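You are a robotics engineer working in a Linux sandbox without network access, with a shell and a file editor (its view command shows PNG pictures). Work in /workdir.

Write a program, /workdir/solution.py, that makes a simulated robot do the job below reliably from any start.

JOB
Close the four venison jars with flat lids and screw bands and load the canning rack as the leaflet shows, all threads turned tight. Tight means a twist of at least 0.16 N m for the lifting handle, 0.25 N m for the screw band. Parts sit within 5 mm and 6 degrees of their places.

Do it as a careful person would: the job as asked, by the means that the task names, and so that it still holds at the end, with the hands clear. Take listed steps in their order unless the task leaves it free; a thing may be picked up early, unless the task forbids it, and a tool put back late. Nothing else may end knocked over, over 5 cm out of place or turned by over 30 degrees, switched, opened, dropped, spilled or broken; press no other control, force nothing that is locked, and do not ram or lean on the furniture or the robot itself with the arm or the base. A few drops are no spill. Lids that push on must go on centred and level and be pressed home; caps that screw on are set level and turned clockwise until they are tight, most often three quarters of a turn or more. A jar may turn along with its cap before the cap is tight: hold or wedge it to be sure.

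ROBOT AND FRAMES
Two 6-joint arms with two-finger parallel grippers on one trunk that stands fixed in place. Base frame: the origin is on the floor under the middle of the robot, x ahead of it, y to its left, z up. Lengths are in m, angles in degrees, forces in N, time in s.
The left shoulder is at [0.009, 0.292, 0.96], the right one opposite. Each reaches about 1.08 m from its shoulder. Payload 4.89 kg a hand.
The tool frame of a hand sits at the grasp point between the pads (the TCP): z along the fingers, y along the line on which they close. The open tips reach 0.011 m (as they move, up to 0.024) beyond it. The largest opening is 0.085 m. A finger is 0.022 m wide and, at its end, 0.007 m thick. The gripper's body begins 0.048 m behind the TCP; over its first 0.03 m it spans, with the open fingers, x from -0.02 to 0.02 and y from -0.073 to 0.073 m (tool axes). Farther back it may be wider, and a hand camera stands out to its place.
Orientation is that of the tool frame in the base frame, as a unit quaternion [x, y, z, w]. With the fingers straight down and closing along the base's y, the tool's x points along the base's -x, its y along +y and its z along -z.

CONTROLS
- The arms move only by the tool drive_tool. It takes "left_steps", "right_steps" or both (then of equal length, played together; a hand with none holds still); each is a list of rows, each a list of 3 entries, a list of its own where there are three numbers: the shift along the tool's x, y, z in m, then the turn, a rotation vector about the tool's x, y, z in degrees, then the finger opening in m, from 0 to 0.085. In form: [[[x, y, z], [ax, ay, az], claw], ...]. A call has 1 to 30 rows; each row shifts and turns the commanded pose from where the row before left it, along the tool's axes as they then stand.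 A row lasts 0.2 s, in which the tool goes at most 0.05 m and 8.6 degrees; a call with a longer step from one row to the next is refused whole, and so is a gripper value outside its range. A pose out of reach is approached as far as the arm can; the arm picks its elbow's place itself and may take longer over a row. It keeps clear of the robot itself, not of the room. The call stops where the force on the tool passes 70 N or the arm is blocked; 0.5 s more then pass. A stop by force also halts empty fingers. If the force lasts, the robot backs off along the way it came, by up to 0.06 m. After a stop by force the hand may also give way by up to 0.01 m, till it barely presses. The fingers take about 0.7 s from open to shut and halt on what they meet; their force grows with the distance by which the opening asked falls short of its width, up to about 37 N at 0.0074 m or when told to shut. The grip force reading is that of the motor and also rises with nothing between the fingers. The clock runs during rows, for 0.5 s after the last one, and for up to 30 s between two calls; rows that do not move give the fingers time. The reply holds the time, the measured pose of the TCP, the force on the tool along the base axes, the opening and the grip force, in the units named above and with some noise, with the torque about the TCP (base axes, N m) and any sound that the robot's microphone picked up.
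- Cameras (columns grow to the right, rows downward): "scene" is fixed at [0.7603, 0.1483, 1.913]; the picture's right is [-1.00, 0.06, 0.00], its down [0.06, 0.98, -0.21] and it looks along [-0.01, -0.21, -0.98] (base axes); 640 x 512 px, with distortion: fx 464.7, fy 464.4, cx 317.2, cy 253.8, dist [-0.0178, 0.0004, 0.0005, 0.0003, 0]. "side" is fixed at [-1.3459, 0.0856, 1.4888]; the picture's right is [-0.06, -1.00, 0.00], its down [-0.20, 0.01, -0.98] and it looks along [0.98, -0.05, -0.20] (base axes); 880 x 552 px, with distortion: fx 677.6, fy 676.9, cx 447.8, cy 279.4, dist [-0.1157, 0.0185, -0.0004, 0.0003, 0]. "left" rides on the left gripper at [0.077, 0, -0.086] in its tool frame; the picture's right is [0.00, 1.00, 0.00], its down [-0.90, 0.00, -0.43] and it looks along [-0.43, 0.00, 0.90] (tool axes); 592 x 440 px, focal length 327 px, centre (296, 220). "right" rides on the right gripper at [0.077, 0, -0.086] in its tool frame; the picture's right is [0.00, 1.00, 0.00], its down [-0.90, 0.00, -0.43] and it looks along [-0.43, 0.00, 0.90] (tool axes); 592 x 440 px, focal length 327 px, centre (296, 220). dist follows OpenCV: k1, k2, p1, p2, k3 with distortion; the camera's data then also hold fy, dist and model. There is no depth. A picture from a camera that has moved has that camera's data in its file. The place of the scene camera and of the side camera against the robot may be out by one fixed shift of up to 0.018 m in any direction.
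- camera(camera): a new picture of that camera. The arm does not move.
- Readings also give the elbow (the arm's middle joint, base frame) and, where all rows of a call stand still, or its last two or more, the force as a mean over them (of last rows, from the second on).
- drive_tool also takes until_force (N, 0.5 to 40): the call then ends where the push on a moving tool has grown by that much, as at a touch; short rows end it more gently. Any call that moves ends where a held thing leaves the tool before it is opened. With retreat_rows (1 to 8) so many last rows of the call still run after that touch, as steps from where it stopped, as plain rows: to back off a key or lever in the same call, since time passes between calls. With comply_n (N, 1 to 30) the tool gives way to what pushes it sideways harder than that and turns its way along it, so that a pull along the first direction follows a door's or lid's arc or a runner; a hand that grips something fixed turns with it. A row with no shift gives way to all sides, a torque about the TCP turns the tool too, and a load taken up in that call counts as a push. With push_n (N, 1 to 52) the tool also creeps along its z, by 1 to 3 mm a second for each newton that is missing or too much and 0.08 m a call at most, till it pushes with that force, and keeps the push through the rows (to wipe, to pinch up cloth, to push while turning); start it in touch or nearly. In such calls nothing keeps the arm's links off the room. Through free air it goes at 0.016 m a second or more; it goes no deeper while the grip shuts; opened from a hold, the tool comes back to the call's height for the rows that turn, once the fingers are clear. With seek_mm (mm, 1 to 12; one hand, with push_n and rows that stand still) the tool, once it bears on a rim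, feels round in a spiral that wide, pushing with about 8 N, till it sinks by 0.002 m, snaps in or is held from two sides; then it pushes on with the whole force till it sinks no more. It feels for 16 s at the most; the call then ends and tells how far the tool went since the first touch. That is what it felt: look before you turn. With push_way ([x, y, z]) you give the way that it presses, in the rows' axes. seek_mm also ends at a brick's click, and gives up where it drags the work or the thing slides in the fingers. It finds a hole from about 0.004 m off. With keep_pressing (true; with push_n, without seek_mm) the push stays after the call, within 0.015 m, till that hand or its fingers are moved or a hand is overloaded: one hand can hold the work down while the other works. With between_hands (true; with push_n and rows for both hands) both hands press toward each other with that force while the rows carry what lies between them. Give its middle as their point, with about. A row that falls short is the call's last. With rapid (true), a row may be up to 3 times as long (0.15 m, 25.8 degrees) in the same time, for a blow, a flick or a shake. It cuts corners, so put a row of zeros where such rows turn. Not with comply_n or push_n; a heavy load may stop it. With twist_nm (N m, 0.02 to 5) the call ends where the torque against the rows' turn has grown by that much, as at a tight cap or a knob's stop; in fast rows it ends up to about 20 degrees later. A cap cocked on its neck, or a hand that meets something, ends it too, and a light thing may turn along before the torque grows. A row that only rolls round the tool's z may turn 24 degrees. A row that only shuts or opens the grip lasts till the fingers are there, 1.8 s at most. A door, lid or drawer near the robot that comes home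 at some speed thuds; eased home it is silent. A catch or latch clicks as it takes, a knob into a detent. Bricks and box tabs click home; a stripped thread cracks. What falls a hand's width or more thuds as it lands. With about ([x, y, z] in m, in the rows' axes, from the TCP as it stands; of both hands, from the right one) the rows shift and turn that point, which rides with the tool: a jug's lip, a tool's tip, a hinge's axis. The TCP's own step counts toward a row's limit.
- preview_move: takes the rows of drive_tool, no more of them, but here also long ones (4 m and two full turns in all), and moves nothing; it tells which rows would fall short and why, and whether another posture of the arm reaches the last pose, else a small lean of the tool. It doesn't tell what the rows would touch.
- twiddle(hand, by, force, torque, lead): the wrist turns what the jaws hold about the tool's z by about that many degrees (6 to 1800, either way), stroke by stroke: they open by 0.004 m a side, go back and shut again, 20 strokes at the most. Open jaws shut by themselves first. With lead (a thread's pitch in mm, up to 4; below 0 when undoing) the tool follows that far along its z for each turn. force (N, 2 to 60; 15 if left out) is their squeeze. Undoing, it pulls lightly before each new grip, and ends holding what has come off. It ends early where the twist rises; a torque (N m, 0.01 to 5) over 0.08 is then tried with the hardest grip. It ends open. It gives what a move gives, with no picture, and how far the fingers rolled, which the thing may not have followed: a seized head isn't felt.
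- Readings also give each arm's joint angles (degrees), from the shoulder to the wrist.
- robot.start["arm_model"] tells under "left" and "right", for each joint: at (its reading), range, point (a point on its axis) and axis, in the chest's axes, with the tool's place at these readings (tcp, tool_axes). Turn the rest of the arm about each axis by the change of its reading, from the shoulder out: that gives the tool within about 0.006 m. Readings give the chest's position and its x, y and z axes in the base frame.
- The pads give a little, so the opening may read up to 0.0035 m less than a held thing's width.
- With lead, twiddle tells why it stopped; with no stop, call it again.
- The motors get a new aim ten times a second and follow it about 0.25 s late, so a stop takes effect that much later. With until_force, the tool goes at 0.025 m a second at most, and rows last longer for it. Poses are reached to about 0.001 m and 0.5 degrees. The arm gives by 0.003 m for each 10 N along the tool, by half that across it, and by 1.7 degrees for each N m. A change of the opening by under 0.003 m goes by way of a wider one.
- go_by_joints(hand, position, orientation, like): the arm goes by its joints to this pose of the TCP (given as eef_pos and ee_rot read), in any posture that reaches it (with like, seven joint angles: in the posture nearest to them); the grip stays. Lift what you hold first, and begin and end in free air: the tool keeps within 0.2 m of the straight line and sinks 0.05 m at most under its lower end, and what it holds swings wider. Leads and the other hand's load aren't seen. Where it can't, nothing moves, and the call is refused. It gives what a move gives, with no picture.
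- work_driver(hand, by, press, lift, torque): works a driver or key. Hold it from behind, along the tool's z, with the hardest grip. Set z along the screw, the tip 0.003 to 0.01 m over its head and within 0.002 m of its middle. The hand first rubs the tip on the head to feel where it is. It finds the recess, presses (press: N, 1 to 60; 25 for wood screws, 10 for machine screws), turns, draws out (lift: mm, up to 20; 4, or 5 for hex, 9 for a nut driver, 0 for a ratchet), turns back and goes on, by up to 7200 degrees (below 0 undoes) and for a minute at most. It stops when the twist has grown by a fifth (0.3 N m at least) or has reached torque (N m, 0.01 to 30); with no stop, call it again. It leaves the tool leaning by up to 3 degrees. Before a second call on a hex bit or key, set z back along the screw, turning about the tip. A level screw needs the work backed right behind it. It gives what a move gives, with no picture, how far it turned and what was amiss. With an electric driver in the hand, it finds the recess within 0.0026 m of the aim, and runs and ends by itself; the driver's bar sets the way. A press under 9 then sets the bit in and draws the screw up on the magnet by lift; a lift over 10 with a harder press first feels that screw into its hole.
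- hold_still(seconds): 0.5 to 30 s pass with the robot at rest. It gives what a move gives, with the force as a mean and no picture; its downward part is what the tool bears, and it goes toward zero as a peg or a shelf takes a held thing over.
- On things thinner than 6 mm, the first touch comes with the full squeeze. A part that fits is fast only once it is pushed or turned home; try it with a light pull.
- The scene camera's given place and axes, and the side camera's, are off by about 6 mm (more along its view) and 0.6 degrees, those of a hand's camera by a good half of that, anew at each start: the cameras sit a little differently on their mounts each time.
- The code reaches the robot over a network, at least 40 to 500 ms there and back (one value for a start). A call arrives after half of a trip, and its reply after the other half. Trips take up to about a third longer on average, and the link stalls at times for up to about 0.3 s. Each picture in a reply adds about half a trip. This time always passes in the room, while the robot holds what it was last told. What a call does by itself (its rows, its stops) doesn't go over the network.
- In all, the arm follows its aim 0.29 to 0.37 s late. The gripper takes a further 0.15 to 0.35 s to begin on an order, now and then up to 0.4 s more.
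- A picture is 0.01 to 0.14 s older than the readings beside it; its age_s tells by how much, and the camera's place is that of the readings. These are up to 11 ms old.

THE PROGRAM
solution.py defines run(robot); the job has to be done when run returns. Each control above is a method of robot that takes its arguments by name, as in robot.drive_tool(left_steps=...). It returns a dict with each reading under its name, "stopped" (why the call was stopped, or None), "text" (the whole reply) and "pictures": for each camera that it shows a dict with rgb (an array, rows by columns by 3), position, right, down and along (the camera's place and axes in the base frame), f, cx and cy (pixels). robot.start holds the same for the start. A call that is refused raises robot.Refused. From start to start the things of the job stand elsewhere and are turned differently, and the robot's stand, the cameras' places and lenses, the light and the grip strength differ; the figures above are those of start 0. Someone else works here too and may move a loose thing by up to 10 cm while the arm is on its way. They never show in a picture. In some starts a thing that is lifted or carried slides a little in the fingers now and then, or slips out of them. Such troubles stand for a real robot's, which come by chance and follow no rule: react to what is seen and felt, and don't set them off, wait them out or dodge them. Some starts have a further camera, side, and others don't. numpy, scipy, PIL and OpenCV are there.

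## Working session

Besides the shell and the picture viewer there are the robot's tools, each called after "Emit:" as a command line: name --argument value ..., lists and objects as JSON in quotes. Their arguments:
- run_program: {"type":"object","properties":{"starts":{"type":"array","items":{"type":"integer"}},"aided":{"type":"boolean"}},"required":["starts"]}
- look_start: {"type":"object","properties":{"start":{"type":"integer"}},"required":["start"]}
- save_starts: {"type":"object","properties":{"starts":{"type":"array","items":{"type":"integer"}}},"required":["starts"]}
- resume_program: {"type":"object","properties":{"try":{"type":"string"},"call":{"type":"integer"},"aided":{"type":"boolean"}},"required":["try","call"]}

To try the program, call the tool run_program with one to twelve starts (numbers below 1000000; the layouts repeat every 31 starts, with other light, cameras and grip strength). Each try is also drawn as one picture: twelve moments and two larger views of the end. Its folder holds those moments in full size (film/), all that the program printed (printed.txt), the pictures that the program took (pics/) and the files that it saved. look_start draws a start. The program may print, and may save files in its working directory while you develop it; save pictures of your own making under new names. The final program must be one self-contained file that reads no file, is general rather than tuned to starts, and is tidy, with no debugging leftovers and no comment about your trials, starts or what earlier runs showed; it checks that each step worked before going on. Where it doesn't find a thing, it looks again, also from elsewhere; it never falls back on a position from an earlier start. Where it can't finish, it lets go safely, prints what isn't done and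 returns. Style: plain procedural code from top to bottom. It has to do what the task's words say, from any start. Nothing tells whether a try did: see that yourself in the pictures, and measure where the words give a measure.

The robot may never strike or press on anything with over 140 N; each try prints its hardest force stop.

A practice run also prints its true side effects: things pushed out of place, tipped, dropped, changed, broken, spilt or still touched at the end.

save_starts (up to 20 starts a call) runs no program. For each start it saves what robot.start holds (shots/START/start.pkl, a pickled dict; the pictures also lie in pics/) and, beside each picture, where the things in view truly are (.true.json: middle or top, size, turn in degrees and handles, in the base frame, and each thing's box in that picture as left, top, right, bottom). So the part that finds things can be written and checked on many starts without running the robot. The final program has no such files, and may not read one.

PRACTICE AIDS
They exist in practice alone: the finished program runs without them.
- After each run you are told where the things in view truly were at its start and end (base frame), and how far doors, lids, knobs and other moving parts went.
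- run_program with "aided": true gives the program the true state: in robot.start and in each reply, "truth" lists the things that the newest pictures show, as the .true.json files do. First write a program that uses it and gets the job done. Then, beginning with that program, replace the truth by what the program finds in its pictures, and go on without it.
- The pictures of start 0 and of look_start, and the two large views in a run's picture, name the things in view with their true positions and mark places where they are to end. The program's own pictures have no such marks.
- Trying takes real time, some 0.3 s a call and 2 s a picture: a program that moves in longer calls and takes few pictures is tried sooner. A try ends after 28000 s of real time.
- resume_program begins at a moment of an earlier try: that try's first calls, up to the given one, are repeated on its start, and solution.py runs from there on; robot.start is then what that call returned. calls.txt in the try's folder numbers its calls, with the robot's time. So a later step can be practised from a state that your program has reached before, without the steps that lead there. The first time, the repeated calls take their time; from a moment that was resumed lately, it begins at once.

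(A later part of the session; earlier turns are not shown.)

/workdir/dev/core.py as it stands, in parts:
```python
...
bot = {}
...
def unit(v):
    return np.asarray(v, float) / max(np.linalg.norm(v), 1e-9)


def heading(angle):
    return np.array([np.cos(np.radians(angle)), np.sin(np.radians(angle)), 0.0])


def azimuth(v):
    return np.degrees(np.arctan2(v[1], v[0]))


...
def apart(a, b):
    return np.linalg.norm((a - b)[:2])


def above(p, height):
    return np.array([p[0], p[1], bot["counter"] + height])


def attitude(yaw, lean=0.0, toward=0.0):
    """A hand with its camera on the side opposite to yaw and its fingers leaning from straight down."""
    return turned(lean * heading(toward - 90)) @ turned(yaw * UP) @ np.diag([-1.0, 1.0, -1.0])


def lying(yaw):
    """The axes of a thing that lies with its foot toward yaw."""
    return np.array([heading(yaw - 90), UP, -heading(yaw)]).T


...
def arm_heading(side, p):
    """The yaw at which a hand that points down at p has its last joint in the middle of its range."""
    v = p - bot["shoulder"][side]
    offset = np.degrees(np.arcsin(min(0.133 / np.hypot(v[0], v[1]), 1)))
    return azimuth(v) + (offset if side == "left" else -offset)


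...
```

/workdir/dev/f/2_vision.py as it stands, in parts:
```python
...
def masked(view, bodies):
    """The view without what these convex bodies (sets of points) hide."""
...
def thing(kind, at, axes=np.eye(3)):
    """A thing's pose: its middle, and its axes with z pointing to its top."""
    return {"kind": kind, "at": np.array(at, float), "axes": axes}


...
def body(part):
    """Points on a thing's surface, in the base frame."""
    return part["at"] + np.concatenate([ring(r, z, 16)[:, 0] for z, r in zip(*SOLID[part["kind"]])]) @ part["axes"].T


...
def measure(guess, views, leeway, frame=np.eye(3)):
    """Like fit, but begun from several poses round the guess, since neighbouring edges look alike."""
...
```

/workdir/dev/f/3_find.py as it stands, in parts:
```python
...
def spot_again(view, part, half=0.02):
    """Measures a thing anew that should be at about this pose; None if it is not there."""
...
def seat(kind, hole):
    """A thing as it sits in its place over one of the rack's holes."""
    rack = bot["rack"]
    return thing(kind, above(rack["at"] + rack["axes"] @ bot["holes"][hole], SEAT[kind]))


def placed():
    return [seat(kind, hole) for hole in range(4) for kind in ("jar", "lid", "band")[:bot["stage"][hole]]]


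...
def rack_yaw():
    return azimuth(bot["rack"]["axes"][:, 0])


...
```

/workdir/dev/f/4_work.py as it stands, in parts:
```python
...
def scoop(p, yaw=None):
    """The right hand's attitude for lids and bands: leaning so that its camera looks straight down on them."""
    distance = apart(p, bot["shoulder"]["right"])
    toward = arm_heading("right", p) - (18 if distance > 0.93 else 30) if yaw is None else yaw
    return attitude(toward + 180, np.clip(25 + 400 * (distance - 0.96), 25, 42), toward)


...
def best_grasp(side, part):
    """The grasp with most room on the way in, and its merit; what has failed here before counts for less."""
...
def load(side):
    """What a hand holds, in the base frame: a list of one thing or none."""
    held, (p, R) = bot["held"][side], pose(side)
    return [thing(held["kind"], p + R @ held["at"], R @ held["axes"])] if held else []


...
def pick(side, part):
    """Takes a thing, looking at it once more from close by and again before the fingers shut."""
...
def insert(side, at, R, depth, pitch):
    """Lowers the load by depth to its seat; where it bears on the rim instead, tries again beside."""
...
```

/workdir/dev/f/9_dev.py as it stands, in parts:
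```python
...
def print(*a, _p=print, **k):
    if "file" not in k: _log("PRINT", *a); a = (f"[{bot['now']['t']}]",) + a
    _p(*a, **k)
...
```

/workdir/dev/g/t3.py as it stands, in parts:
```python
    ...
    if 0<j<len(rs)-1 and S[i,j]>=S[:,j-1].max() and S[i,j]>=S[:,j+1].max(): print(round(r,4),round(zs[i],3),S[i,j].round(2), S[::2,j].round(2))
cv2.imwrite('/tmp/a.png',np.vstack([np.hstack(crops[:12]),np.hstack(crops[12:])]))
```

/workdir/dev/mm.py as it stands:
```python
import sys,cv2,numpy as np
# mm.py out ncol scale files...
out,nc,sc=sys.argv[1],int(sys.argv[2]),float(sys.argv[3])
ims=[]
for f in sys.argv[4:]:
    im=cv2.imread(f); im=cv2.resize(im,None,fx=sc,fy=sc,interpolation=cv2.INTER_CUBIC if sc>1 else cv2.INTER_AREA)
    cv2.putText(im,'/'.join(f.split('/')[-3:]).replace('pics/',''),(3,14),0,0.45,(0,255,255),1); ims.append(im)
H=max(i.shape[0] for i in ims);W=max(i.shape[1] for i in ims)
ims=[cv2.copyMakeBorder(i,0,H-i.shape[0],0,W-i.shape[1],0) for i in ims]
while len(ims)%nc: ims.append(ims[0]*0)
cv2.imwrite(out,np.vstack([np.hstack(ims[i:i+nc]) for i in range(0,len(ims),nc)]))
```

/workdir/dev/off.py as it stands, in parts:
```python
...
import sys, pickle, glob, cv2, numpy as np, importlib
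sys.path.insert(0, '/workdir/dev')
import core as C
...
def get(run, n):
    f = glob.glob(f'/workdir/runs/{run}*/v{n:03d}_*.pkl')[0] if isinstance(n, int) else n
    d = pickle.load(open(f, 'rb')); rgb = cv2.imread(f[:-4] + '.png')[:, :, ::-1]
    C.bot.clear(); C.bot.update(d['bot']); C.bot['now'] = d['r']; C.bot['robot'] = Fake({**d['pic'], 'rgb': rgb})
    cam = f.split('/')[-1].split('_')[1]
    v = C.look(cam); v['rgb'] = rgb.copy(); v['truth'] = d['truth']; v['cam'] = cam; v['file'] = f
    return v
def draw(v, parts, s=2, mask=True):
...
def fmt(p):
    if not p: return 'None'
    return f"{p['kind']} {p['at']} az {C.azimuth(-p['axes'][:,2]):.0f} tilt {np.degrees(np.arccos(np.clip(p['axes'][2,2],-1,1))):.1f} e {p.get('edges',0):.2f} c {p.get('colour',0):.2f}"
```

View /workdir/runs/027_start17/film.png

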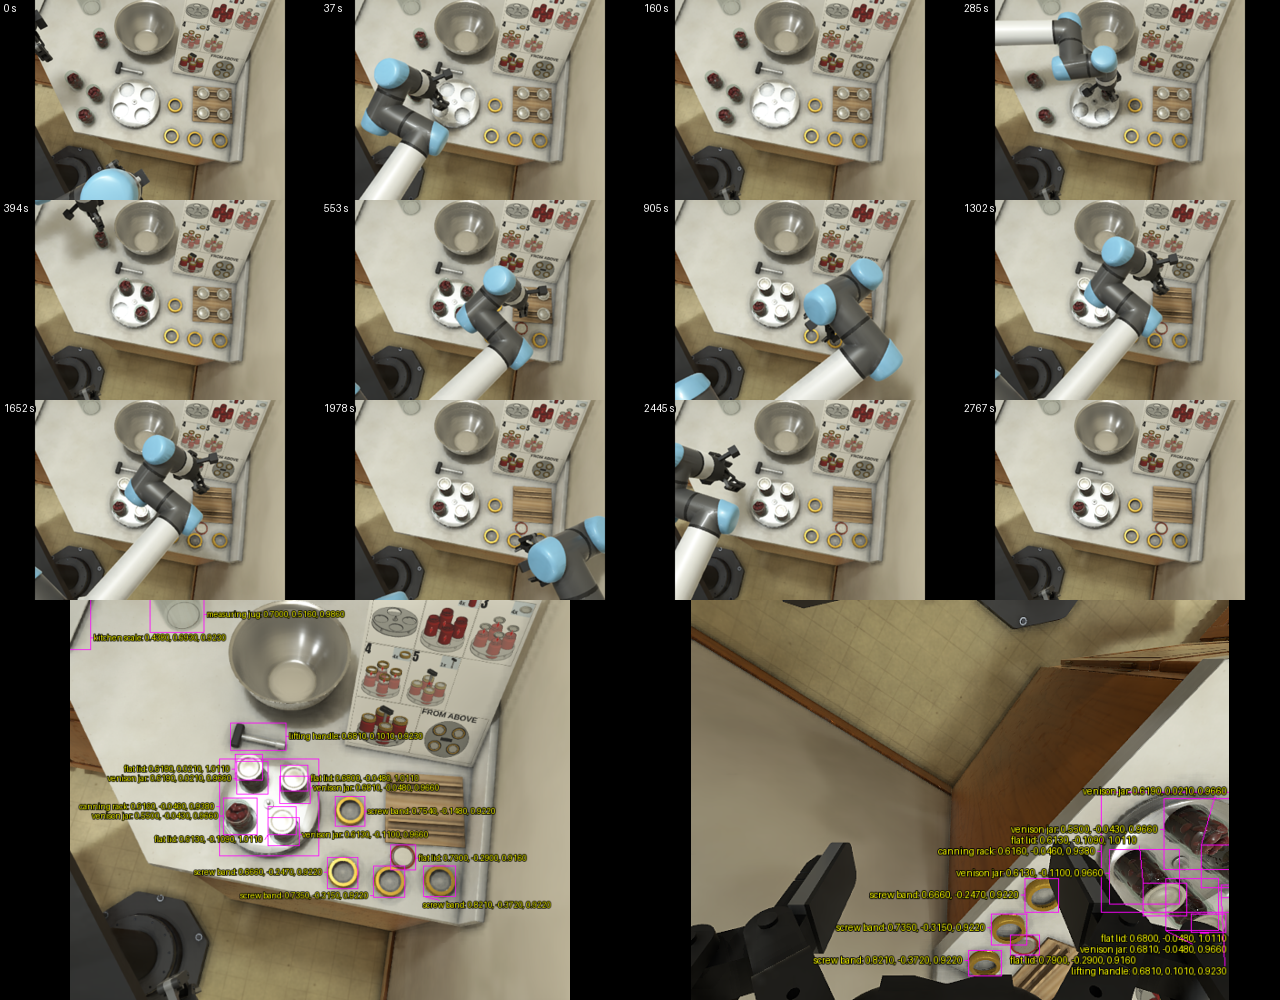

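```bash
cd /workdir; cat > /tmp/t.py <<'E'
import sys; sys.path.insert(0,'/workdir/dev')
from off import *
ims=[]
for n in (118,119,120,121,124):
    v=get('027_start20',n); hole=C.bot['stage'].index(min(C.bot['stage']))
    band=C.thing('band',C.above(C.seat('band',hole)['at'],0.094))
    m=C.measure(band,[v],[0.004,0.004,0.001,0,0,0]); print(n,hole,fmt(m))
    ims.append(draw(v,[m],1))
cv2.imwrite('/tmp/a.png',np.vstack([np.hstack(ims[:3]),np.hstack(ims[3:]+[ims[0]*0])]))
E
python /tmp/t.py; grep -h -A1 "tightenband" runs/02[467]*/log.txt | grep again | sed 's/.* e \([0-9.]*\) c \([0-9.]*\).*/\1 \2/' | sort | awk '{printf "%s/%s ",$1,$2}' | cut -c1-900; echo; for s in 16 17 18 19 20 21; do echo == $s; grep -A8 "jar slipped" runs/027_start$s/log.txt | grep "scan jar\|PRINT\|STEP" | cut -c1-150; done; grep -B4 "jar slipped" runs/026_start1/log.txt runs/027_start18/log.txt | cut -c1-220
```

```text
118 0 band [0.6324 0.1103 1.0072] az -180 tilt 0.0 e 0.58 c 0.61
119 1 band [0.5625 0.0503 1.0065] az -180 tilt 0.0 e 0.57 c 0.60
120 2 band [0.5713 0.182  1.0063] az -180 tilt 0.0 e 0.62 c 0.49
121 3 band [0.5024 0.1225 1.0071] az -180 tilt 0.0 e 0.55 c 0.43
124 3 band [0.5025 0.1224 1.0078] az -180 tilt 0.0 e 0.53 c 0.39
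0.56/0.68 0.57/0.60 0.57/0.64 0.58/0.56 0.58/0.62 0.58/0.63 0.59/0.71 0.59/0.73 0.59/0.73 0.59/0.80 0.60/0.62 0.60/0.67 0.61/0.51 0.61/0.74 0.61/0.78 0.62/0.49 0.62/0.65 0.62/0.66 0.63/0.54 0.63/0.63 0.63/0.67 0.63/0.67 0.63/0.78 0.63/0.94 0.64/0.57 0.64/0.61 0.64/0.64 0.64/0.77 0.65/0.64 0.65/0.71 0.65/0.73 0.65/0.75 0.65/0.78 0.65/0.86 0.65/0.91 0.65/0.92 0.66/0.49 0.66/0.58 0.66/0.65 0.66/0.68 0.66/0.68 0.66/0.72 0.66/0.79 0.66/0.80 0.66/0.86 0.67/0.50 0.67/0.60 0.67/0.73 0.67/0.74 0.67/0.80 0.67/0.82 0.68/0.62 0.68/0.63 0.68/0.64 0.68/0.75 0.68/0.80 0.68/0.81 0.69/0.75 0.69/0.78 0.70/0.58 0.70/0.66 0.70/0.67 0.70/0.69 0.70/0.76 0.70/0.78 0.70/0.81 0.70/0.92 0.71/0.73 0.71/0.75 0.72/0.70 0.72/0.80 [1555.0/2010] [1575.1/2050] [1598.2/2088] [1619.8/2134] [1640.6/2178] [1663.0/2216] [1684.2/2249] [1705.8/2296] [1728.2/2344] [1750.7/2390] [1770.2/2431] [1791.4/2468] [1811.1/2505] [1835.3/

== 16
[415.7 659] PRINT While loading a jar: the jar slipped out of the fingers.
[421.2 671]   scan jar [0.6433 0.3305 0.9601] az 62 tilt 1.0 e 0.53 c 1.00 err [0.3 0.5 0.1] ttilt 0
[421.2 671]   scan jar [0.6357 0.12   0.9633] az 157 tilt 1.3 e 0.42 c 0.83 err [-0.3 -1.  -2.7] ttilt 0
[421.2 692] STEP #164 loading a jar 3 [1, 1, 1, 0] loose bababababohajalililili
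== 17
[418.6 674] PRINT While loading a jar: the jar slipped out of the fingers.
[426.6 687]   scan jar [0.649  0.3032 0.9595] az 150 tilt 0.6 e 0.51 c 0.98 err [-1.   0.2 -0.5] ttilt 0
[426.6 708] STEP #170 loading a jar 3 [1, 1, 1, 0] loose babababohajalililili
[446.7 723] PRINT While loading a jar: a jar is no longer where it was.
== 18
[416.1 672] PRINT While loading a jar: the jar slipped out of the fingers.
[424.2 684]   scan jar [0.4212 0.2219 0.9605] az -20 tilt 0.3 e 0.56 c 0.98 err [ 0.2 -0.1  0.5] ttilt 0
[424.2 706] STEP #168 loading a jar 3 [1, 1, 1, 0] loose bababababohajalililili
[464.6 738] PRINT While loading a jar: the jar slipped out of the fingers.
[472.6 749]   scan jar [0.4638 0.1803 0.9595] az 119 tilt 0.3 e 0.55 c 1.00 err [-0.2  0.3 -0.5] ttilt 0
[472.6 762] STEP #191 loading a jar 3 [1, 1, 1, 0] loose bababababohajalililili
== 19
[405.9 615] PRINT While loading a jar: the jar slipped out of the fingers.
[415.7 642]   scan jar [0.7005 0.0347 0.9646] az -119 tilt 0.2 e 0.50 c 0.95 err [ 0.5 -1.3 -1.4] ttilt 0
[415.7 642]   scan jar [0.7005 0.0347 0.9647] az -110 tilt 0.2 e 0.50 c 0.95 err [ 0.5 -1.3 -1.3] ttilt 0
[415.7 660] STEP #120 loading a jar 1 [1, 0, 0, 0] loose bababababohajajalililili
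== 20
[355.3 572] PRINT While loading a jar: the jar slipped out of the fingers.
[363.5 588]   scan jar [0.3993 0.4983 0.959 ] az -175 tilt 0.4 e 0.44 c 0.87 err [ 0.3  0.3 -1. ] ttilt 0
[363.5 588]   scan jar [0.3991 0.4982 0.9587] az -152 tilt 0.5 e 0.44 c 0.87 err [ 0.1  0.2 -1.3] ttilt 0
[363.5 599] STEP #140 loading a jar 2 [1, 1, 0, 0] loose bababababohajalililili
== 21
[286.2 484] PRINT While loading a jar: the jar slipped out of the fingers.
[295.1 509]   scan jar [0.5241 0.2457 0.9593] az -140 tilt 0.1 e 0.54 c 1.00 err [ 0.1 -0.3 -0.7] ttilt 0
[295.1 509]   scan jar [0.444  0.3278 0.9596] az -107 tilt 0.1 e 0.51 c 0.94 err [ 1.  -0.2 -0.4] ttilt 0
[295.1 509]   scan jar [0.5416 0.435  0.9595] az -118 tilt 0.2 e 0.54 c 0.84 err [ 0.6 -0.  -0.5] ttilt 0
[295.1 509]   scan jar [0.4112 0.1649 0.9591] az -166 tilt 3.2 e 0.49 c 0.85 err [-1.8 -0.1 -0.9] ttilt 0
[295.1 509]   scan jar [0.4112 0.1649 0.9591] az -165 tilt 3.2 e 0.49 c 0.85 err [-1.8 -0.1 -0.9] ttilt 0
runs/026_start1/log.txt-[287.4 1052] look v028_left_pick
runs/026_start1/log.txt-[287.4 1053]   again jar -> jar [0.386  0.0435 0.9606] az -180 tilt 0.0 e 0.45 c 0.80 err [ 0.  -0.5  0.6] ttilt 0 moved [-0.4  0.2  0.7]
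runs/026_start1/log.txt-[290.5 1055]   grip 0.0 0.0601 29.8
runs/026_start1/log.txt-[293.8]   #70 move<pick left {} [0.3853, 0.0432, 1.0431] F [0.2, -0.2, -0.7] M [0.01, -0.05, -0.02] w 0.0 row 3 (left hand): the held thing left the tool; the comman
runs/026_start1/log.txt:[293.8 1058] PRINT While loading a jar: the jar slipped out of the fingers.
--
runs/027_start18/log.txt-[410.1 666] look v043_left_pick
runs/027_start18/log.txt-[410.1 666]   again jar -> jar [0.4127 0.1995 0.9603] az -180 tilt 0.0 e 0.51 c 0.68 err [-0.3 -0.5  0.3] ttilt 0 moved [-0.1 -0.2  0.1]
runs/027_start18/log.txt-[413.0 669]   grip 0.0 0.0596 34.2
runs/027_start18/log.txt-[416.1]   #161 move<pick left {} [0.4137, 0.1989, 1.0445] F [0.4, -0.1, 0.9] M [0.02, 0.0, 0.0] w 0.0 row 3 (left hand): the held thing left the tool; the comman
runs/027_start18/log.txt:[416.1 672] PRINT While loading a jar: the jar slipped out of the fingers.
--
runs/027_start18/log.txt-[453.5 728]   again jar -> jar [0.4214 0.2217 0.9602] az -180 tilt 0.0 e 0.51 c 0.64 err [ 0.4 -0.3  0.2] ttilt 0 moved [ 0.1 -0.3  0.5]
runs/027_start18/log.txt-[456.4 730]   grip 0.0 0.0595 34.9
runs/027_start18/log.txt-[460.3 735] FAULT jar 0.164 [0.4232 0.223  1.1054]
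runs/027_start18/log.txt-[460.3 738] SOUND ['heard: thud']
runs/027_start18/log.txt:[464.6 738] PRINT While loading a jar: the jar slipped out of the fingers.
```

View /tmp/a.png

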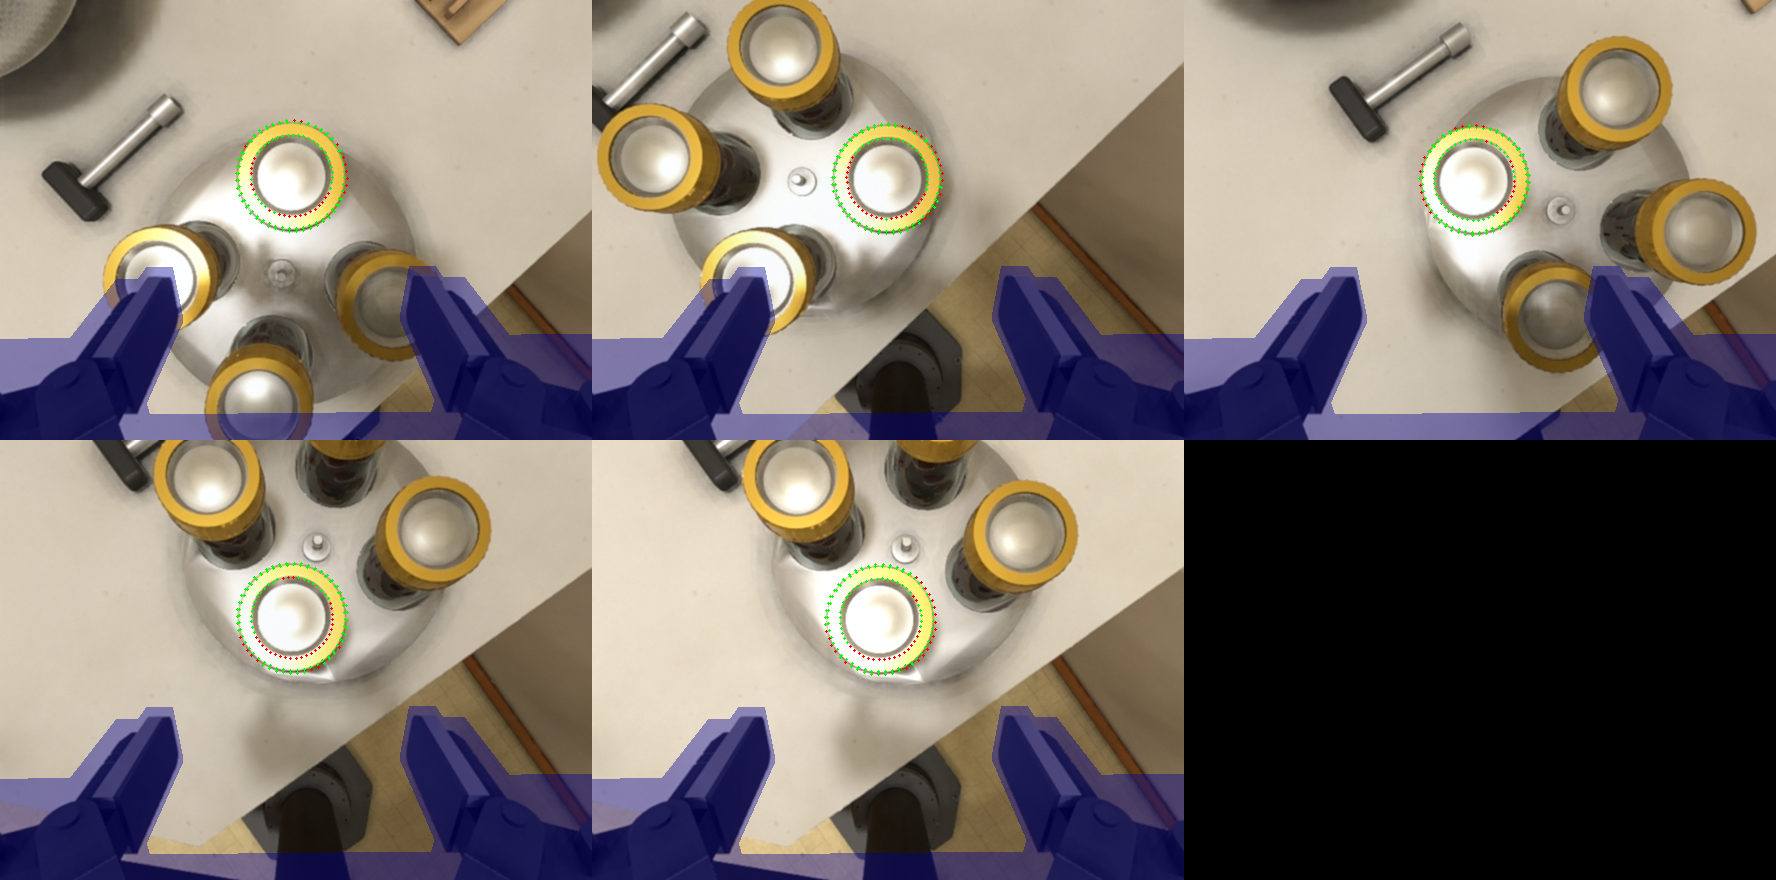

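```bash
cd /workdir; cat > dev/g/marg.py <<'E'
import sys,glob,re,collections,numpy as np
D=collections.defaultdict(list)
for r in sys.argv[1:]:
  for d in sorted(glob.glob(f'/workdir/runs/{r}*')):
    last=''
    for l in open(d+'/log.txt'):
        m=re.search(r'look (v\d+)_(\w+)',l)
        if m: last=m.group(2); n=m.group(1)
        m=re.search(r'(again|scan) (\w+) .* e ([\d.]+) c ([\d.]+)',l)
        if m: D[(m.group(1),m.group(2),last)].append((float(m.group(3)),float(m.group(4)),d.split('/')[-1],n))
for k,v in sorted(D.items()):
    e=sorted(v,key=lambda x:x[0]); c=sorted(v,key=lambda x:x[1])
    print(k,len(v),'e',[x[0] for x in e[:4]],'med',e[len(e)//2][0],e[0][2:],'| c',[x[1] for x in c[:4]],'med',c[len(c)//2][1],c[0][2:])
E
python dev/g/marg.py 024 026 027
```

```text
('again', 'band', 'right_cover') 72 e [0.46, 0.48, 0.48, 0.49] med 0.58 ('027_start20', 'v106') | c [0.52, 0.52, 0.54, 0.56] med 0.69 ('024_start2', 'v097')
('again', 'band', 'right_pick') 149 e [0.54, 0.54, 0.54, 0.54] med 0.61 ('024_start4', 'v084') | c [0.7, 0.7, 0.74, 0.74] med 1.0 ('026_start0', 'v073')
('again', 'band', 'right_tightenband') 71 e [0.56, 0.57, 0.57, 0.58] med 0.65 ('026_start12', 'v089') | c [0.49, 0.49, 0.5, 0.51] med 0.71 ('026_start15', 'v090')
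('again', 'handle', 'left_pick') 38 e [0.63, 0.65, 0.65, 0.65] med 0.7 ('026_start11', 'v098') | c [0.78, 0.79, 0.81, 0.81] med 1.0 ('026_start12', 'v093')
('again', 'handle', 'left_sethandle') 17 e [0.67, 0.67, 0.68, 0.68] med 0.7 ('026_start0', 'v102') | c [1.0, 1.0, 1.0, 1.0] med 1.0 ('024_start2', 'v107')
('again', 'jar', 'left_loadjar') 87 e [0.44, 0.46, 0.46, 0.46] med 0.5 ('026_start11', 'v046') | c [0.8, 0.8, 0.81, 0.82] med 0.9 ('024_start3', 'v031')
('again', 'jar', 'left_pick') 194 e [0.41, 0.41, 0.42, 0.43] med 0.5 ('027_start20', 'v042') | c [0.57, 0.57, 0.59, 0.59] med 0.83 ('026_start5', 'v033')
('again', 'jar', 'right_cover') 82 e [0.44, 0.45, 0.46, 0.46] med 0.51 ('027_start20', 'v082') | c [0.92, 0.93, 0.93, 0.94] med 0.98 ('024_start6', 'v076')
('again', 'lid', 'right_cover') 154 e [0.65, 0.67, 0.68, 0.68] med 0.74 ('027_start20', 'v075') | c [1.0, 1.0, 1.0, 1.0] med 1.0 ('024_start2', 'v051')
('again', 'lid', 'right_pick') 180 e [0.46, 0.66, 0.67, 0.67] med 0.73 ('027_start21', 'v066') | c [1.0, 1.0, 1.0, 1.0] med 1.0 ('024_start2', 'v047')
('again', 'rack', 'left_calibrate') 22 e [0.43, 0.59, 0.6, 0.64] med 0.69 ('026_start5', 'v014') | c [1.0, 1.0, 1.0, 1.0] med 1.0 ('024_start2', 'v014')
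('again', 'rack', 'left_checkrack') 105 e [0.4, 0.4, 0.4, 0.41] med 0.7 ('024_start6', 'v109') | c [0.95, 0.97, 0.98, 0.98] med 1.0 ('026_start1', 'v100')
('again', 'rack', 'right_calibrate') 22 e [0.65, 0.66, 0.67, 0.68] med 0.7 ('027_start20', 'v008') | c [1.0, 1.0, 1.0, 1.0] med 1.0 ('024_start2', 'v008')
('scan', 'band', 'left_survey') 106 e [0.56, 0.57, 0.57, 0.58] med 0.67 ('027_start19', 'v092') | c [0.69, 0.78, 0.79, 0.79] med 1.0 ('026_start1', 'v099')
('scan', 'band', 'right_survey') 693 e [0.53, 0.53, 0.54, 0.55] med 0.68 ('027_start16', 'v202') | c [0.63, 0.63, 0.66, 0.68] med 1.0 ('024_start6', 'v098')
('scan', 'bowl', 'left_survey') 24 e [0.56, 0.58, 0.58, 0.59] med 0.65 ('026_start1', 'v022') | c [0.98, 1.0, 1.0, 1.0] med 1.0 ('026_start1', 'v022')
('scan', 'bowl', 'right_survey') 34 e [0.55, 0.55, 0.55, 0.55] med 0.62 ('027_start18', 'v105') | c [1.0, 1.0, 1.0, 1.0] med 1.0 ('027_start18', 'v079')
('scan', 'handle', 'left_survey') 58 e [0.53, 0.53, 0.54, 0.54] med 0.65 ('026_start0', 'v024') | c [0.72, 0.74, 0.78, 0.78] med 1.0 ('027_start19', 'v088')
('scan', 'handle', 'right_survey') 92 e [0.54, 0.54, 0.54, 0.54] med 0.56 ('027_start18', 'v099') | c [1.0, 1.0, 1.0, 1.0] med 1.0 ('024_start3', 'v082')
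('scan', 'jar', 'left_survey') 239 e [0.42, 0.42, 0.42, 0.42] med 0.49 ('026_start1', 'v030') | c [0.72, 0.74, 0.76, 0.76] med 0.92 ('027_start19', 'v024')
('scan', 'jar', 'right_survey') 99 e [0.42, 0.42, 0.42, 0.42] med 0.5 ('026_start13', 'v016') | c [0.73, 0.76, 0.76, 0.77] med 0.95 ('026_start15', 'v016')
('scan', 'lid', 'left_survey') 50 e [0.54, 0.55, 0.56, 0.56] med 0.58 ('027_start19', 'v022') | c [1.0, 1.0, 1.0, 1.0] med 1.0 ('026_start0', 'v022')
('scan', 'lid', 'right_survey') 339 e [0.54, 0.55, 0.56, 0.56] med 0.72 ('027_start20', 'v086') | c [0.75, 0.99, 1.0, 1.0] med 1.0 ('027_start21', 'v064')
```

```bash
cd /workdir; ls shots | head -40 | tr '\n' ' '; python - <<'E'
import pickle,numpy as np
np.set_printoptions(precision=4,suppress=True,linewidth=200)
s=pickle.load(open('/workdir/shots/0/start.pkl','rb'))
for k,v in s['arm_model'].items():
    print(k)
    for a,b in v.items(): print(' ',a,np.array(b).tolist())
E
grep -h -A1 "checkrack" runs/02[467]*/log.txt | grep again | sed 's/.* e \([0-9.]*\) c \([0-9.]*\).*err \(\[.*\]\) tt.*/\1 \3/' | sort | head -24; sed -n 115,140p runs/027_start20/log.txt | cut -c1-170
```

```text
0 1 10 11 12 13 14 15 16 17 18 19 2 20 21 22 23 24 25 26 27 28 29 3 30 31 32 33 34 35 36 37 38 39 4 5 6 7 8 9 left
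  at [21.65, -0.72, 0.0, 82.76, 82.04, 90.0, 21.64]
  range [[-170.0, 170.0], [-95.0, 112.0], [0.0, 0.0], [2.0, 164.0], [-66.0, 273.0], [-170.0, 170.0], [-175.0, 175.0]]
  point [[0.06, 0.42, 0.0], [0.0091, 0.2917, 0.0], [0.0091, 0.2917, 0.0], [0.0524, 0.4155, 0.425], [0.4133, 0.2723, 0.4793], [0.3664, 0.1542, 0.4793], [0.4594, 0.1173, 0.3793]]
  axis [[0.0, 0.0, -1.0], [0.3689, 0.9295, 0.0], [0.0, 0.0, 0.0], [0.3689, 0.9295, 0.0], [-0.3689, -0.9295, 0.0], [0.9295, -0.3689, 0.0001], [-0.0001, 0.0, 1.0]]
  slides [False, False, False, False, False, False, False]
  tcp [0.4594, 0.1173, 0.2372]
  tool_axes [[-1.0, 0.0001, -0.0001], [0.0001, 1.0, 0.0], [0.0001, 0.0, -1.0]]
right
  at [9.8, 0.52, 0.0, 81.51, 82.03, 90.0, 9.8]
  range [[-170.0, 170.0], [-95.0, 112.0], [0.0, 0.0], [2.0, 164.0], [-66.0, 273.0], [-170.0, 170.0], [-175.0, 175.0]]
  point [[0.06, -0.42, 0.0], [0.0365, -0.284, 0.0], [0.0365, -0.284, 0.0], [0.0626, -0.4125, 0.425], [0.4451, -0.3464, 0.4794], [0.4235, -0.2212, 0.4794], [0.5221, -0.2042, 0.3794]]
  axis [[0.0, 0.0, 1.0], [-0.1703, 0.9854, 0.0], [0.0, 0.0, 0.0], [-0.1703, 0.9854, 0.0], [0.1703, -0.9854, 0.0], [-0.9854, -0.1703, -0.0001], [0.0001, 0.0001, -1.0]]
  slides [False, False, False, False, False, False, False]
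  tcp [0.5221, -0.2042, 0.2373]
  tool_axes [[-1.0, 0.0, -0.0001], [0.0, 1.0, 0.0001], [0.0001, 0.0001, -1.0]]
0.40 [ 0.2 -0.1  5.8]
0.40 [-0.6 -0.4  6.9]
0.40 [0.5 0.6 6.6]
0.41 [-0.3  0.8  6.2]
0.41 [0.7 0.3 5.9]
0.42 [-0.1  0.2  6.6]
0.42 [-0.7  0.3  6.7]
0.42 [0.  0.2 7.1]
0.42 [1.1 0.4 5.7]
0.43 [0.1 0.1 5.8]
0.44 [-0.4 -0.3  5.8]
0.44 [-0.8 -0.1  5.9]
0.45 [-0.1  0.2  6.6]
0.45 [-0.1 -0.4  6.1]
0.45 [-0.2  0.   5.7]
0.48 [0.5 0.4 5.8]
0.64 [-0.1 -0.6  4.9]
0.65 [-0.  -0.2  5. ]
0.65 [0.1 0.8 6.7]
0.67 [ 0.4 -0.2  7.4]
0.67 [-0.8 -0.2  6.5]
0.67 [-1.3 -0.3  6.4]
0.68 [ 0.4 -0.6  5.7]
0.68 [-0.6  0.8  5.7]
[436.6 677] look v047_left_survey
[436.6 691]   scan jar [0.6032 0.5118 0.9476] az -152 tilt 87.5 e 0.45 c 0.80 err [-0.8  0.8  3.6] ttilt 90
[436.6 701]   scan handle [0.6591 0.2529 0.9196] az -44 tilt 91.0 e 0.68 c 1.00 err [ 0.1 -2.1 -3.4] ttilt 90
[458.7 718] look v048_left_pick
[458.7 719]   again jar -> jar [0.6035 0.5112 0.9446] az -152 tilt 90.0 e 0.48 c 0.73 err [-0.5  0.2  0.6] ttilt 90 moved [ 0.3 -0.6 -2.9]
[468.9]   #182 touch<pick left {'until_force': 6} [0.6177, 0.5173, 0.946] F [0.2, -0.3, 0.1] M [-0.01, 0.0, -0.01] w 0.0778 
[473.4 730] look v049_left_pick
[473.4 731]   again jar -> None 
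[473.4 731] PRINT While loading a jar: a jar is no longer where it was.
[481.2 738] look v050_left_survey
[482.9 740] look v051_left_survey
[482.9 747]   scan jar [0.6033 0.5116 0.947 ] az -152 tilt 89.1 e 0.50 c 0.80 err [-0.7  0.6  3. ] ttilt 90
[482.9 754]   scan handle [0.6584 0.2542 0.9212] az -44 tilt 90.5 e 0.64 c 1.00 err [-0.6 -0.8 -1.8] ttilt 90
[482.9 757] STEP #195 loading a jar 3 [1, 1, 1, 0] loose bababababohajalililili
[503.5 769] look v052_left_pick
[503.5 770]   again jar -> jar [0.6038 0.5113 0.9448] az -152 tilt 90.0 e 0.48 c 0.73 err [-0.2  0.3  0.8] ttilt 90 moved [ 0.5 -0.3 -2.2]
[513.7]   #204 touch<pick left {'until_force': 6} [0.6174, 0.5183, 0.9459] F [0.2, 0.8, 0.7] M [0.0, -0.02, 0.0] w 0.0788 
[514.8 779] look v053_left_pick
[514.8 780]   again jar -> None 
[514.8 780] PRINT While loading a jar: a jar is no longer where it was.
[522.4 785] look v054_left_survey
[524.1 787] look v055_left_survey
[524.1 795]   scan jar [0.6035 0.511  0.9479] az -152 tilt 88.9 e 0.50 c 0.79 err [-0.5 -0.   3.9] ttilt 90
[524.1 807]   scan handle [0.6585 0.253  0.92  ] az -44 tilt 90.9 e 0.68 c 1.00 err [-0.5 -2.  -3. ] ttilt 90
[524.1 810] STEP #214 loading a jar 3 [1, 1, 1, 0] loose bababababohajalililili
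[549.9 824] look v056_left_pick
```

```bash
cd /workdir; python dev/mm.py /tmp/a.png 3 1.0 runs/024_start6/v109*.png runs/026_start1/v100*.png runs/027_start20/v04[2-3]*.png $(grep -B1 "again jar -> None" runs/027_start20/log.txt | grep look | awk '{print "runs/027_start20/"$4".png"}')
```

```text
(no output)
```

View /tmp/a.png

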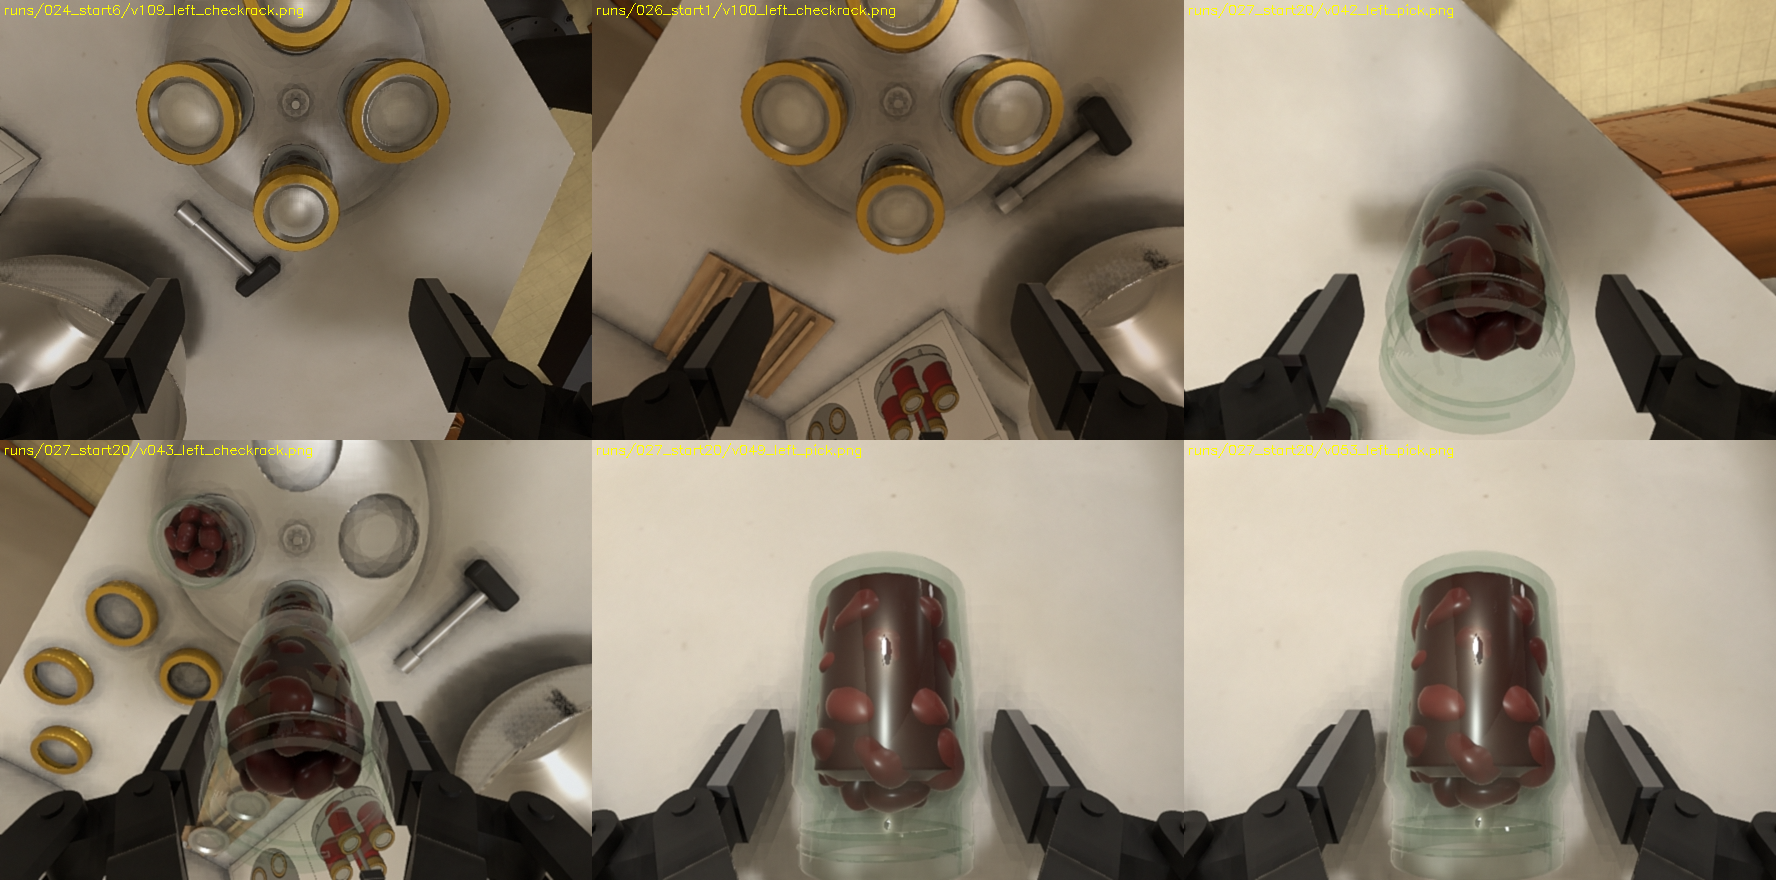

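```bash
cd /workdir; nproc; cat > /tmp/t.py <<'E'
import sys; sys.path.insert(0,'/workdir/dev')
from off import *
from multiprocessing import Pool
import re
C.sure=lambda p: True
for n in (49,53):
    v=get('027_start20',n); print(n,fmt(C.spot_again(v,C.thing('jar',[0.6035,0.5112,0.9446],C.lying(-152)))))
def job(f):
    rng=np.random.default_rng(abs(hash(f))%1000)
    v=get(None,f); out=[]
    if 'checkrack' in f:
        if min(C.bot['stage'])<4: return []
        v=C.masked(v,[C.body(p) for p in C.placed()])
        for d in (0.01,0.03,0.06):
            g=C.thing('rack',C.bot['rack']['at']+d*C.heading(rng.uniform(0,360)),C.bot['rack']['axes'])
            m=C.measure(g,[v],[0.004,0.004,0.001,0,0,0])
            if C.apart(m['at'],C.bot['rack']['at'])>0.005: out.append(('rack',m['edges'],m['colour']))
        return out
    if not C.bot['tried']: return []
    part=C.bot['tried'][-1][0]
    for d in (0.03,0.045,0.07):
        g=C.thing(part['kind'],part['at']+d*C.heading(rng.uniform(0,360)),part['axes'])
        m=C.spot_again(v,g)
        if all(C.apart(m['at'],p['at'])>0.006 for p in [part]+C.bot['loose']): out.append((part['kind'],m['edges'],m['colour']))
    return out
fs=sorted(glob.glob('/workdir/runs/026*/v*checkrack.pkl'))+sorted(glob.glob('/workdir/runs/026*/v*pick.pkl'))[::2]
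with Pool(4) as P: R=sum(P.map(job,fs),[])
for k in ('rack','jar','lid','band','handle'):
    a=sorted([(round(float(e),2),round(float(c),2)) for kk,e,c in R if kk==k and c>0.45],reverse=True); print(k,sum(kk==k for kk,_,_ in R),a[:8])
E
time python /tmp/t.py; grep -n "FAULT" -A12 runs/027_start19/log.txt | head -16 | cut -c1-160
```

```text
2
49 jar [0.6035 0.5108 0.9441] az -152 tilt 90.0 e 0.38 c 0.73
53 jar [0.603  0.5105 0.9436] az -152 tilt 90.0 e 0.36 c 0.78
90:[400.6 610] FAULT jar 0.284 [0.478  0.14   1.1083]
91-[400.6 615] SOUND ['heard: thud']
92-[405.9 615] PRINT While loading a jar: the jar slipped out of the fingers.
93-[413.2 622] look v037_left_survey
94-[415.7 624] look v038_left_survey
95-[415.7 642]   scan jar [0.7005 0.0347 0.9646] az -119 tilt 0.2 e 0.50 c 0.95 err [ 0.5 -1.3 -1.4] ttilt 0
96-[415.7 642]   scan jar [0.7005 0.0347 0.9647] az -110 tilt 0.2 e 0.50 c 0.95 err [ 0.5 -1.3 -1.3] ttilt 0
97-[415.7 650]   scan band [ 0.7936 -0.0396  0.9197] az 178 tilt 0.7 e 0.67 c 1.00 err [ 1.6 -1.6 -2.3] ttilt 0
98-[415.7 650]   scan band [ 0.7188 -0.1156  0.9196] az 147 tilt 1.8 e 0.62 c 0.99 err [ 0.8 -1.6 -2.4] ttilt 0
99-[415.7 655]   scan handle [0.722  0.1664 0.9223] az -47 tilt 88.2 e 0.56 c 1.00 err [ 1.  -0.6 -0.7] ttilt 90
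100-[415.7 660] STEP #120 loading a jar 1 [1, 0, 0, 0] loose bababababohajajalililili
101-[453.5 682] look v039_left_pick
102-[453.5 683]   again jar -> jar [0.6101 0.3283 0.9591] az -180 tilt 0.0 e 0.53 c 0.83 err [ 0.1 -0.7 -0.9] ttilt 0 moved [ 0.6 -0.1  0.7]multiprocessing.pool.RemoteTraceback: 
"""
Traceback (most recent call last):
  File "/tmp/t.py", line 13, in job
    v=C.masked(v,[C.body(p) for p in C.placed()])
                                     ~~~~~~~~^^
  File "/workdir/dev/core.py", line 603, in placed
    return [seat(kind, hole) for hole in range(4) for kind in ("jar", "lid", "band")[:bot["stage"][hole]]]
            ~~~~^^^^^^^^^^^^
  File "/workdir/dev/core.py", line 599, in seat
    return thing(kind, above(rack["at"] + rack["axes"] @ bot["holes"][hole], SEAT[kind]))
                                                         ~~~^^^^^^^^^
KeyError: 'holes'
"""

The above exception was the direct cause of the following exception:

Traceback (most recent call last):
  File "/tmp/t.py", line 27, in <module>
    with Pool(4) as P: R=sum(P.map(job,fs),[])
                             ~~~~~^^^^^^^^
KeyError: 'holes'

real	0m2.036s
user	0m2.302s
sys	0m0.184s
```

```bash
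cd /workdir; sed -i "s|    C.bot.clear(); C.bot.update(d\['bot'\]);|    C.bot.clear(); C.bot.update(d['bot']); C.bot.setdefault('holes', C.bot.get('jars'));|" dev/off.py; sed -i 's/Pool(4)/Pool(2)/; s/if not C.bot\[.tried.\]/if not C.bot.get("tried")/' /tmp/t.py; time python /tmp/t.py;  python dev/mm.py /tmp/a.png 2 1.3 runs/027_start19/v03[78]*.png
```

```text
49 jar [0.6035 0.5108 0.9441] az -152 tilt 90.0 e 0.38 c 0.73
53 jar [0.603  0.5105 0.9436] az -152 tilt 90.0 e 0.36 c 0.78
rack 111 [(0.42, 1.0), (0.41, 1.0), (0.4, 1.0), (0.39, 0.92), (0.38, 1.0), (0.38, 0.93), (0.37, 1.0), (0.37, 1.0)]
jar 0 []
lid 0 []
band 0 []
handle 0 []
real	0m17.115s
user	0m27.178s
sys	0m0.230s
```

View /tmp/a.png

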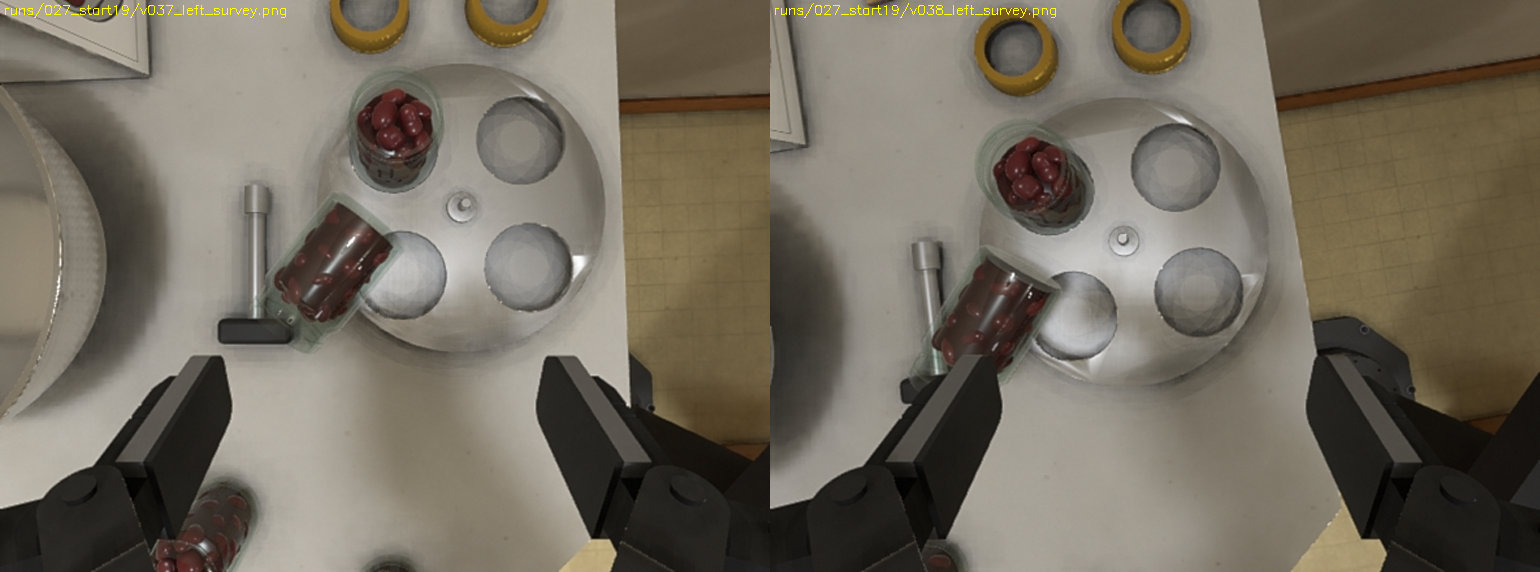

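```bash
cd /workdir; ls shots/3 shots/3/pics; python - <<'E'
import json,glob
j=json.load(open(glob.glob('/workdir/shots/3/pics/*scene.true.json')[0])); print(str(j)[:700])
E
ls runs/027_start16/s0*.pkl | tr '\n' ' '; cat > /tmp/t.py <<'E'
import sys; sys.path.insert(0,'/workdir/dev')
from off import *
import json
from scipy.spatial.transform import Rotation
def end(side,p,R):
    w=p-0.24*R[:,2]; right=C.heading(C.arm_heading(side,w)-90)
    return w-0.1*C.unit(np.cross(right,R[:,2]))+(0.127 if side=='right' else -0.127)*right
def wall(loose,rack):
    P=np.array([p['at'] for p in loose if p['kind'] in('lid','band')]); u=C.heading(C.azimuth(P.mean(0)-rack)); return u,(P@u).max()
for run in sorted(glob.glob('/workdir/runs/02[467]_*')):
    f=sorted(glob.glob(run+'/s0*.pkl'))[0]; C.bot.clear(); C.bot.update(pickle.load(open(f,'rb'))['bot']); C.bot.setdefault('holes',C.bot.get('jars')); C.bot.setdefault('tried',[])
    u,lim=wall(C.bot['loose'],C.bot['rack']['at']); m=[]
    for p in C.bot['loose']:
        if p['kind'] in('lid','band'):
            R=C.scoop(p['at']); m.append(end('right',p['at']+0.016*C.UP,R)@u-lim)
    print(run[-11:],round(C.azimuth(u),1),'rack yaw',round(C.rack_yaw()),'lim-rack',round(lim-C.bot['rack']['at']@u,3),'default',round(max(m),3))
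    if run.endswith('17') or run.endswith('027_start16') or run.endswith('18'):
        for l in open(run+'/log.txt'):
            if 'forearm' in l:
                import re; p=np.array(eval(re.search(r'\{\} (\[.*?\])',l).group(1)))
                if p[0]<0.75: t=C.arm_heading('right',p)+180; R=C.attitude(t+180,25.5,t)
                else:
                    C.bot.update(pickle.load(open(run+'/s0303.pkl','rb'))['bot']); part=[q for q in C.bot['loose'] if q['kind']=='lid'][0]; g=C.best_grasp('right',part)[1]; R=part['axes']@g[2]; print(fmt(part),C.azimuth(R[:,2]), 'at goal',end('right',part['at'],R)@u-lim)
                print('   blocked',p,round(end('right',p,R)@u-lim,3)); break
E
python /tmp/t.py
```

```text
shots/3:
pics
start.pkl

shots/3/pics:
000_left.json
000_left.png
000_left.true.json
000_right.json
000_right.png
000_right.true.json
000_scene.json
000_scene.png
000_scene.true.json
000_side.json
000_side.png
000_side.true.json
{'time_s': 0.0, 'things': [{'name': 'canning rack', 'centre': [0.686, 0.023, 0.938], 'size': [0.208, 0.208, 0.049], 'yaw': -45.0, 'tilt': 0, 'foot_top_z': [0.914, 0.963], 'box': [249, 202, 357, 309]}, {'name': 'venison jar', 'centre': [0.466, 0.101, 0.96], 'size': [0.06, 0.06, 0.092], 'yaw': -174.0, 'tilt': 0, 'foot_top_z': [0.914, 1.006], 'box': [161, 265, 204, 301]}, {'name': 'flat lid', 'centre': [0.969, -0.102, 0.932], 'size': [0.054, 0.054, 0.005], 'yaw': -45.0, 'tilt': 0, 'foot_top_z': [0.93, 0.935], 'box': [444, 213, 472, 240]}, {'name': 'venison jar', 'centre': [0.596, 0.17, 0.96], 'size': [0.06, 0.06, 0.092], 'yaw': 26.0, 'tilt': 0, 'foot_top_z': [0.914, 1.006], 'box': [203, 196, 24
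runs/027_start16/s0056.pkl runs/027_start16/s0084.pkl runs/027_start16/s0114.pkl runs/027_start16/s0141.pkl runs/027_start16/s0164.pkl runs/027_start16/s0192.pkl runs/027_start16/s0213.pkl runs/027_start16/s0244.pkl runs/027_start16/s0272.pkl runs/027_start16/s0303.pkl runs/027_start16/s0317.pkl runs/027_start16/s0330.pkl runs/027_start16/s0350.pkl runs/027_start16/s0370.pkl runs/027_start16/s0390.pkl runs/027_start16/s0410.pkl runs/027_start16/s0430.pkl runs/027_start16/s0450.pkl runs/027_start16/s0470.pkl runs/027_start16/s0490.pkl runs/027_start16/s0510.pkl runs/027_start16/s0523.pkl runs/027_start16/s0543.pkl runs/027_start16/s0563.pkl runs/027_start16/s0583.pkl runs/027_start16/s0603.pkl runs/027_start16/s0623.pkl Traceback (most recent call last):
  File "/tmp/t.py", line 11, in <module>
    f=sorted(glob.glob(run+'/s0*.pkl'))[0]; C.bot.clear(); C.bot.update(pickle.load(open(f,'rb'))['bot']); C.bot.setdefault('holes',C.bot.get('jars')); C.bot.setdefault('tried',[])
      ~~~~~~~~~~~~~~~~~~~~~~~~~~~~~~~~~^^^
IndexError: list index out of range
```

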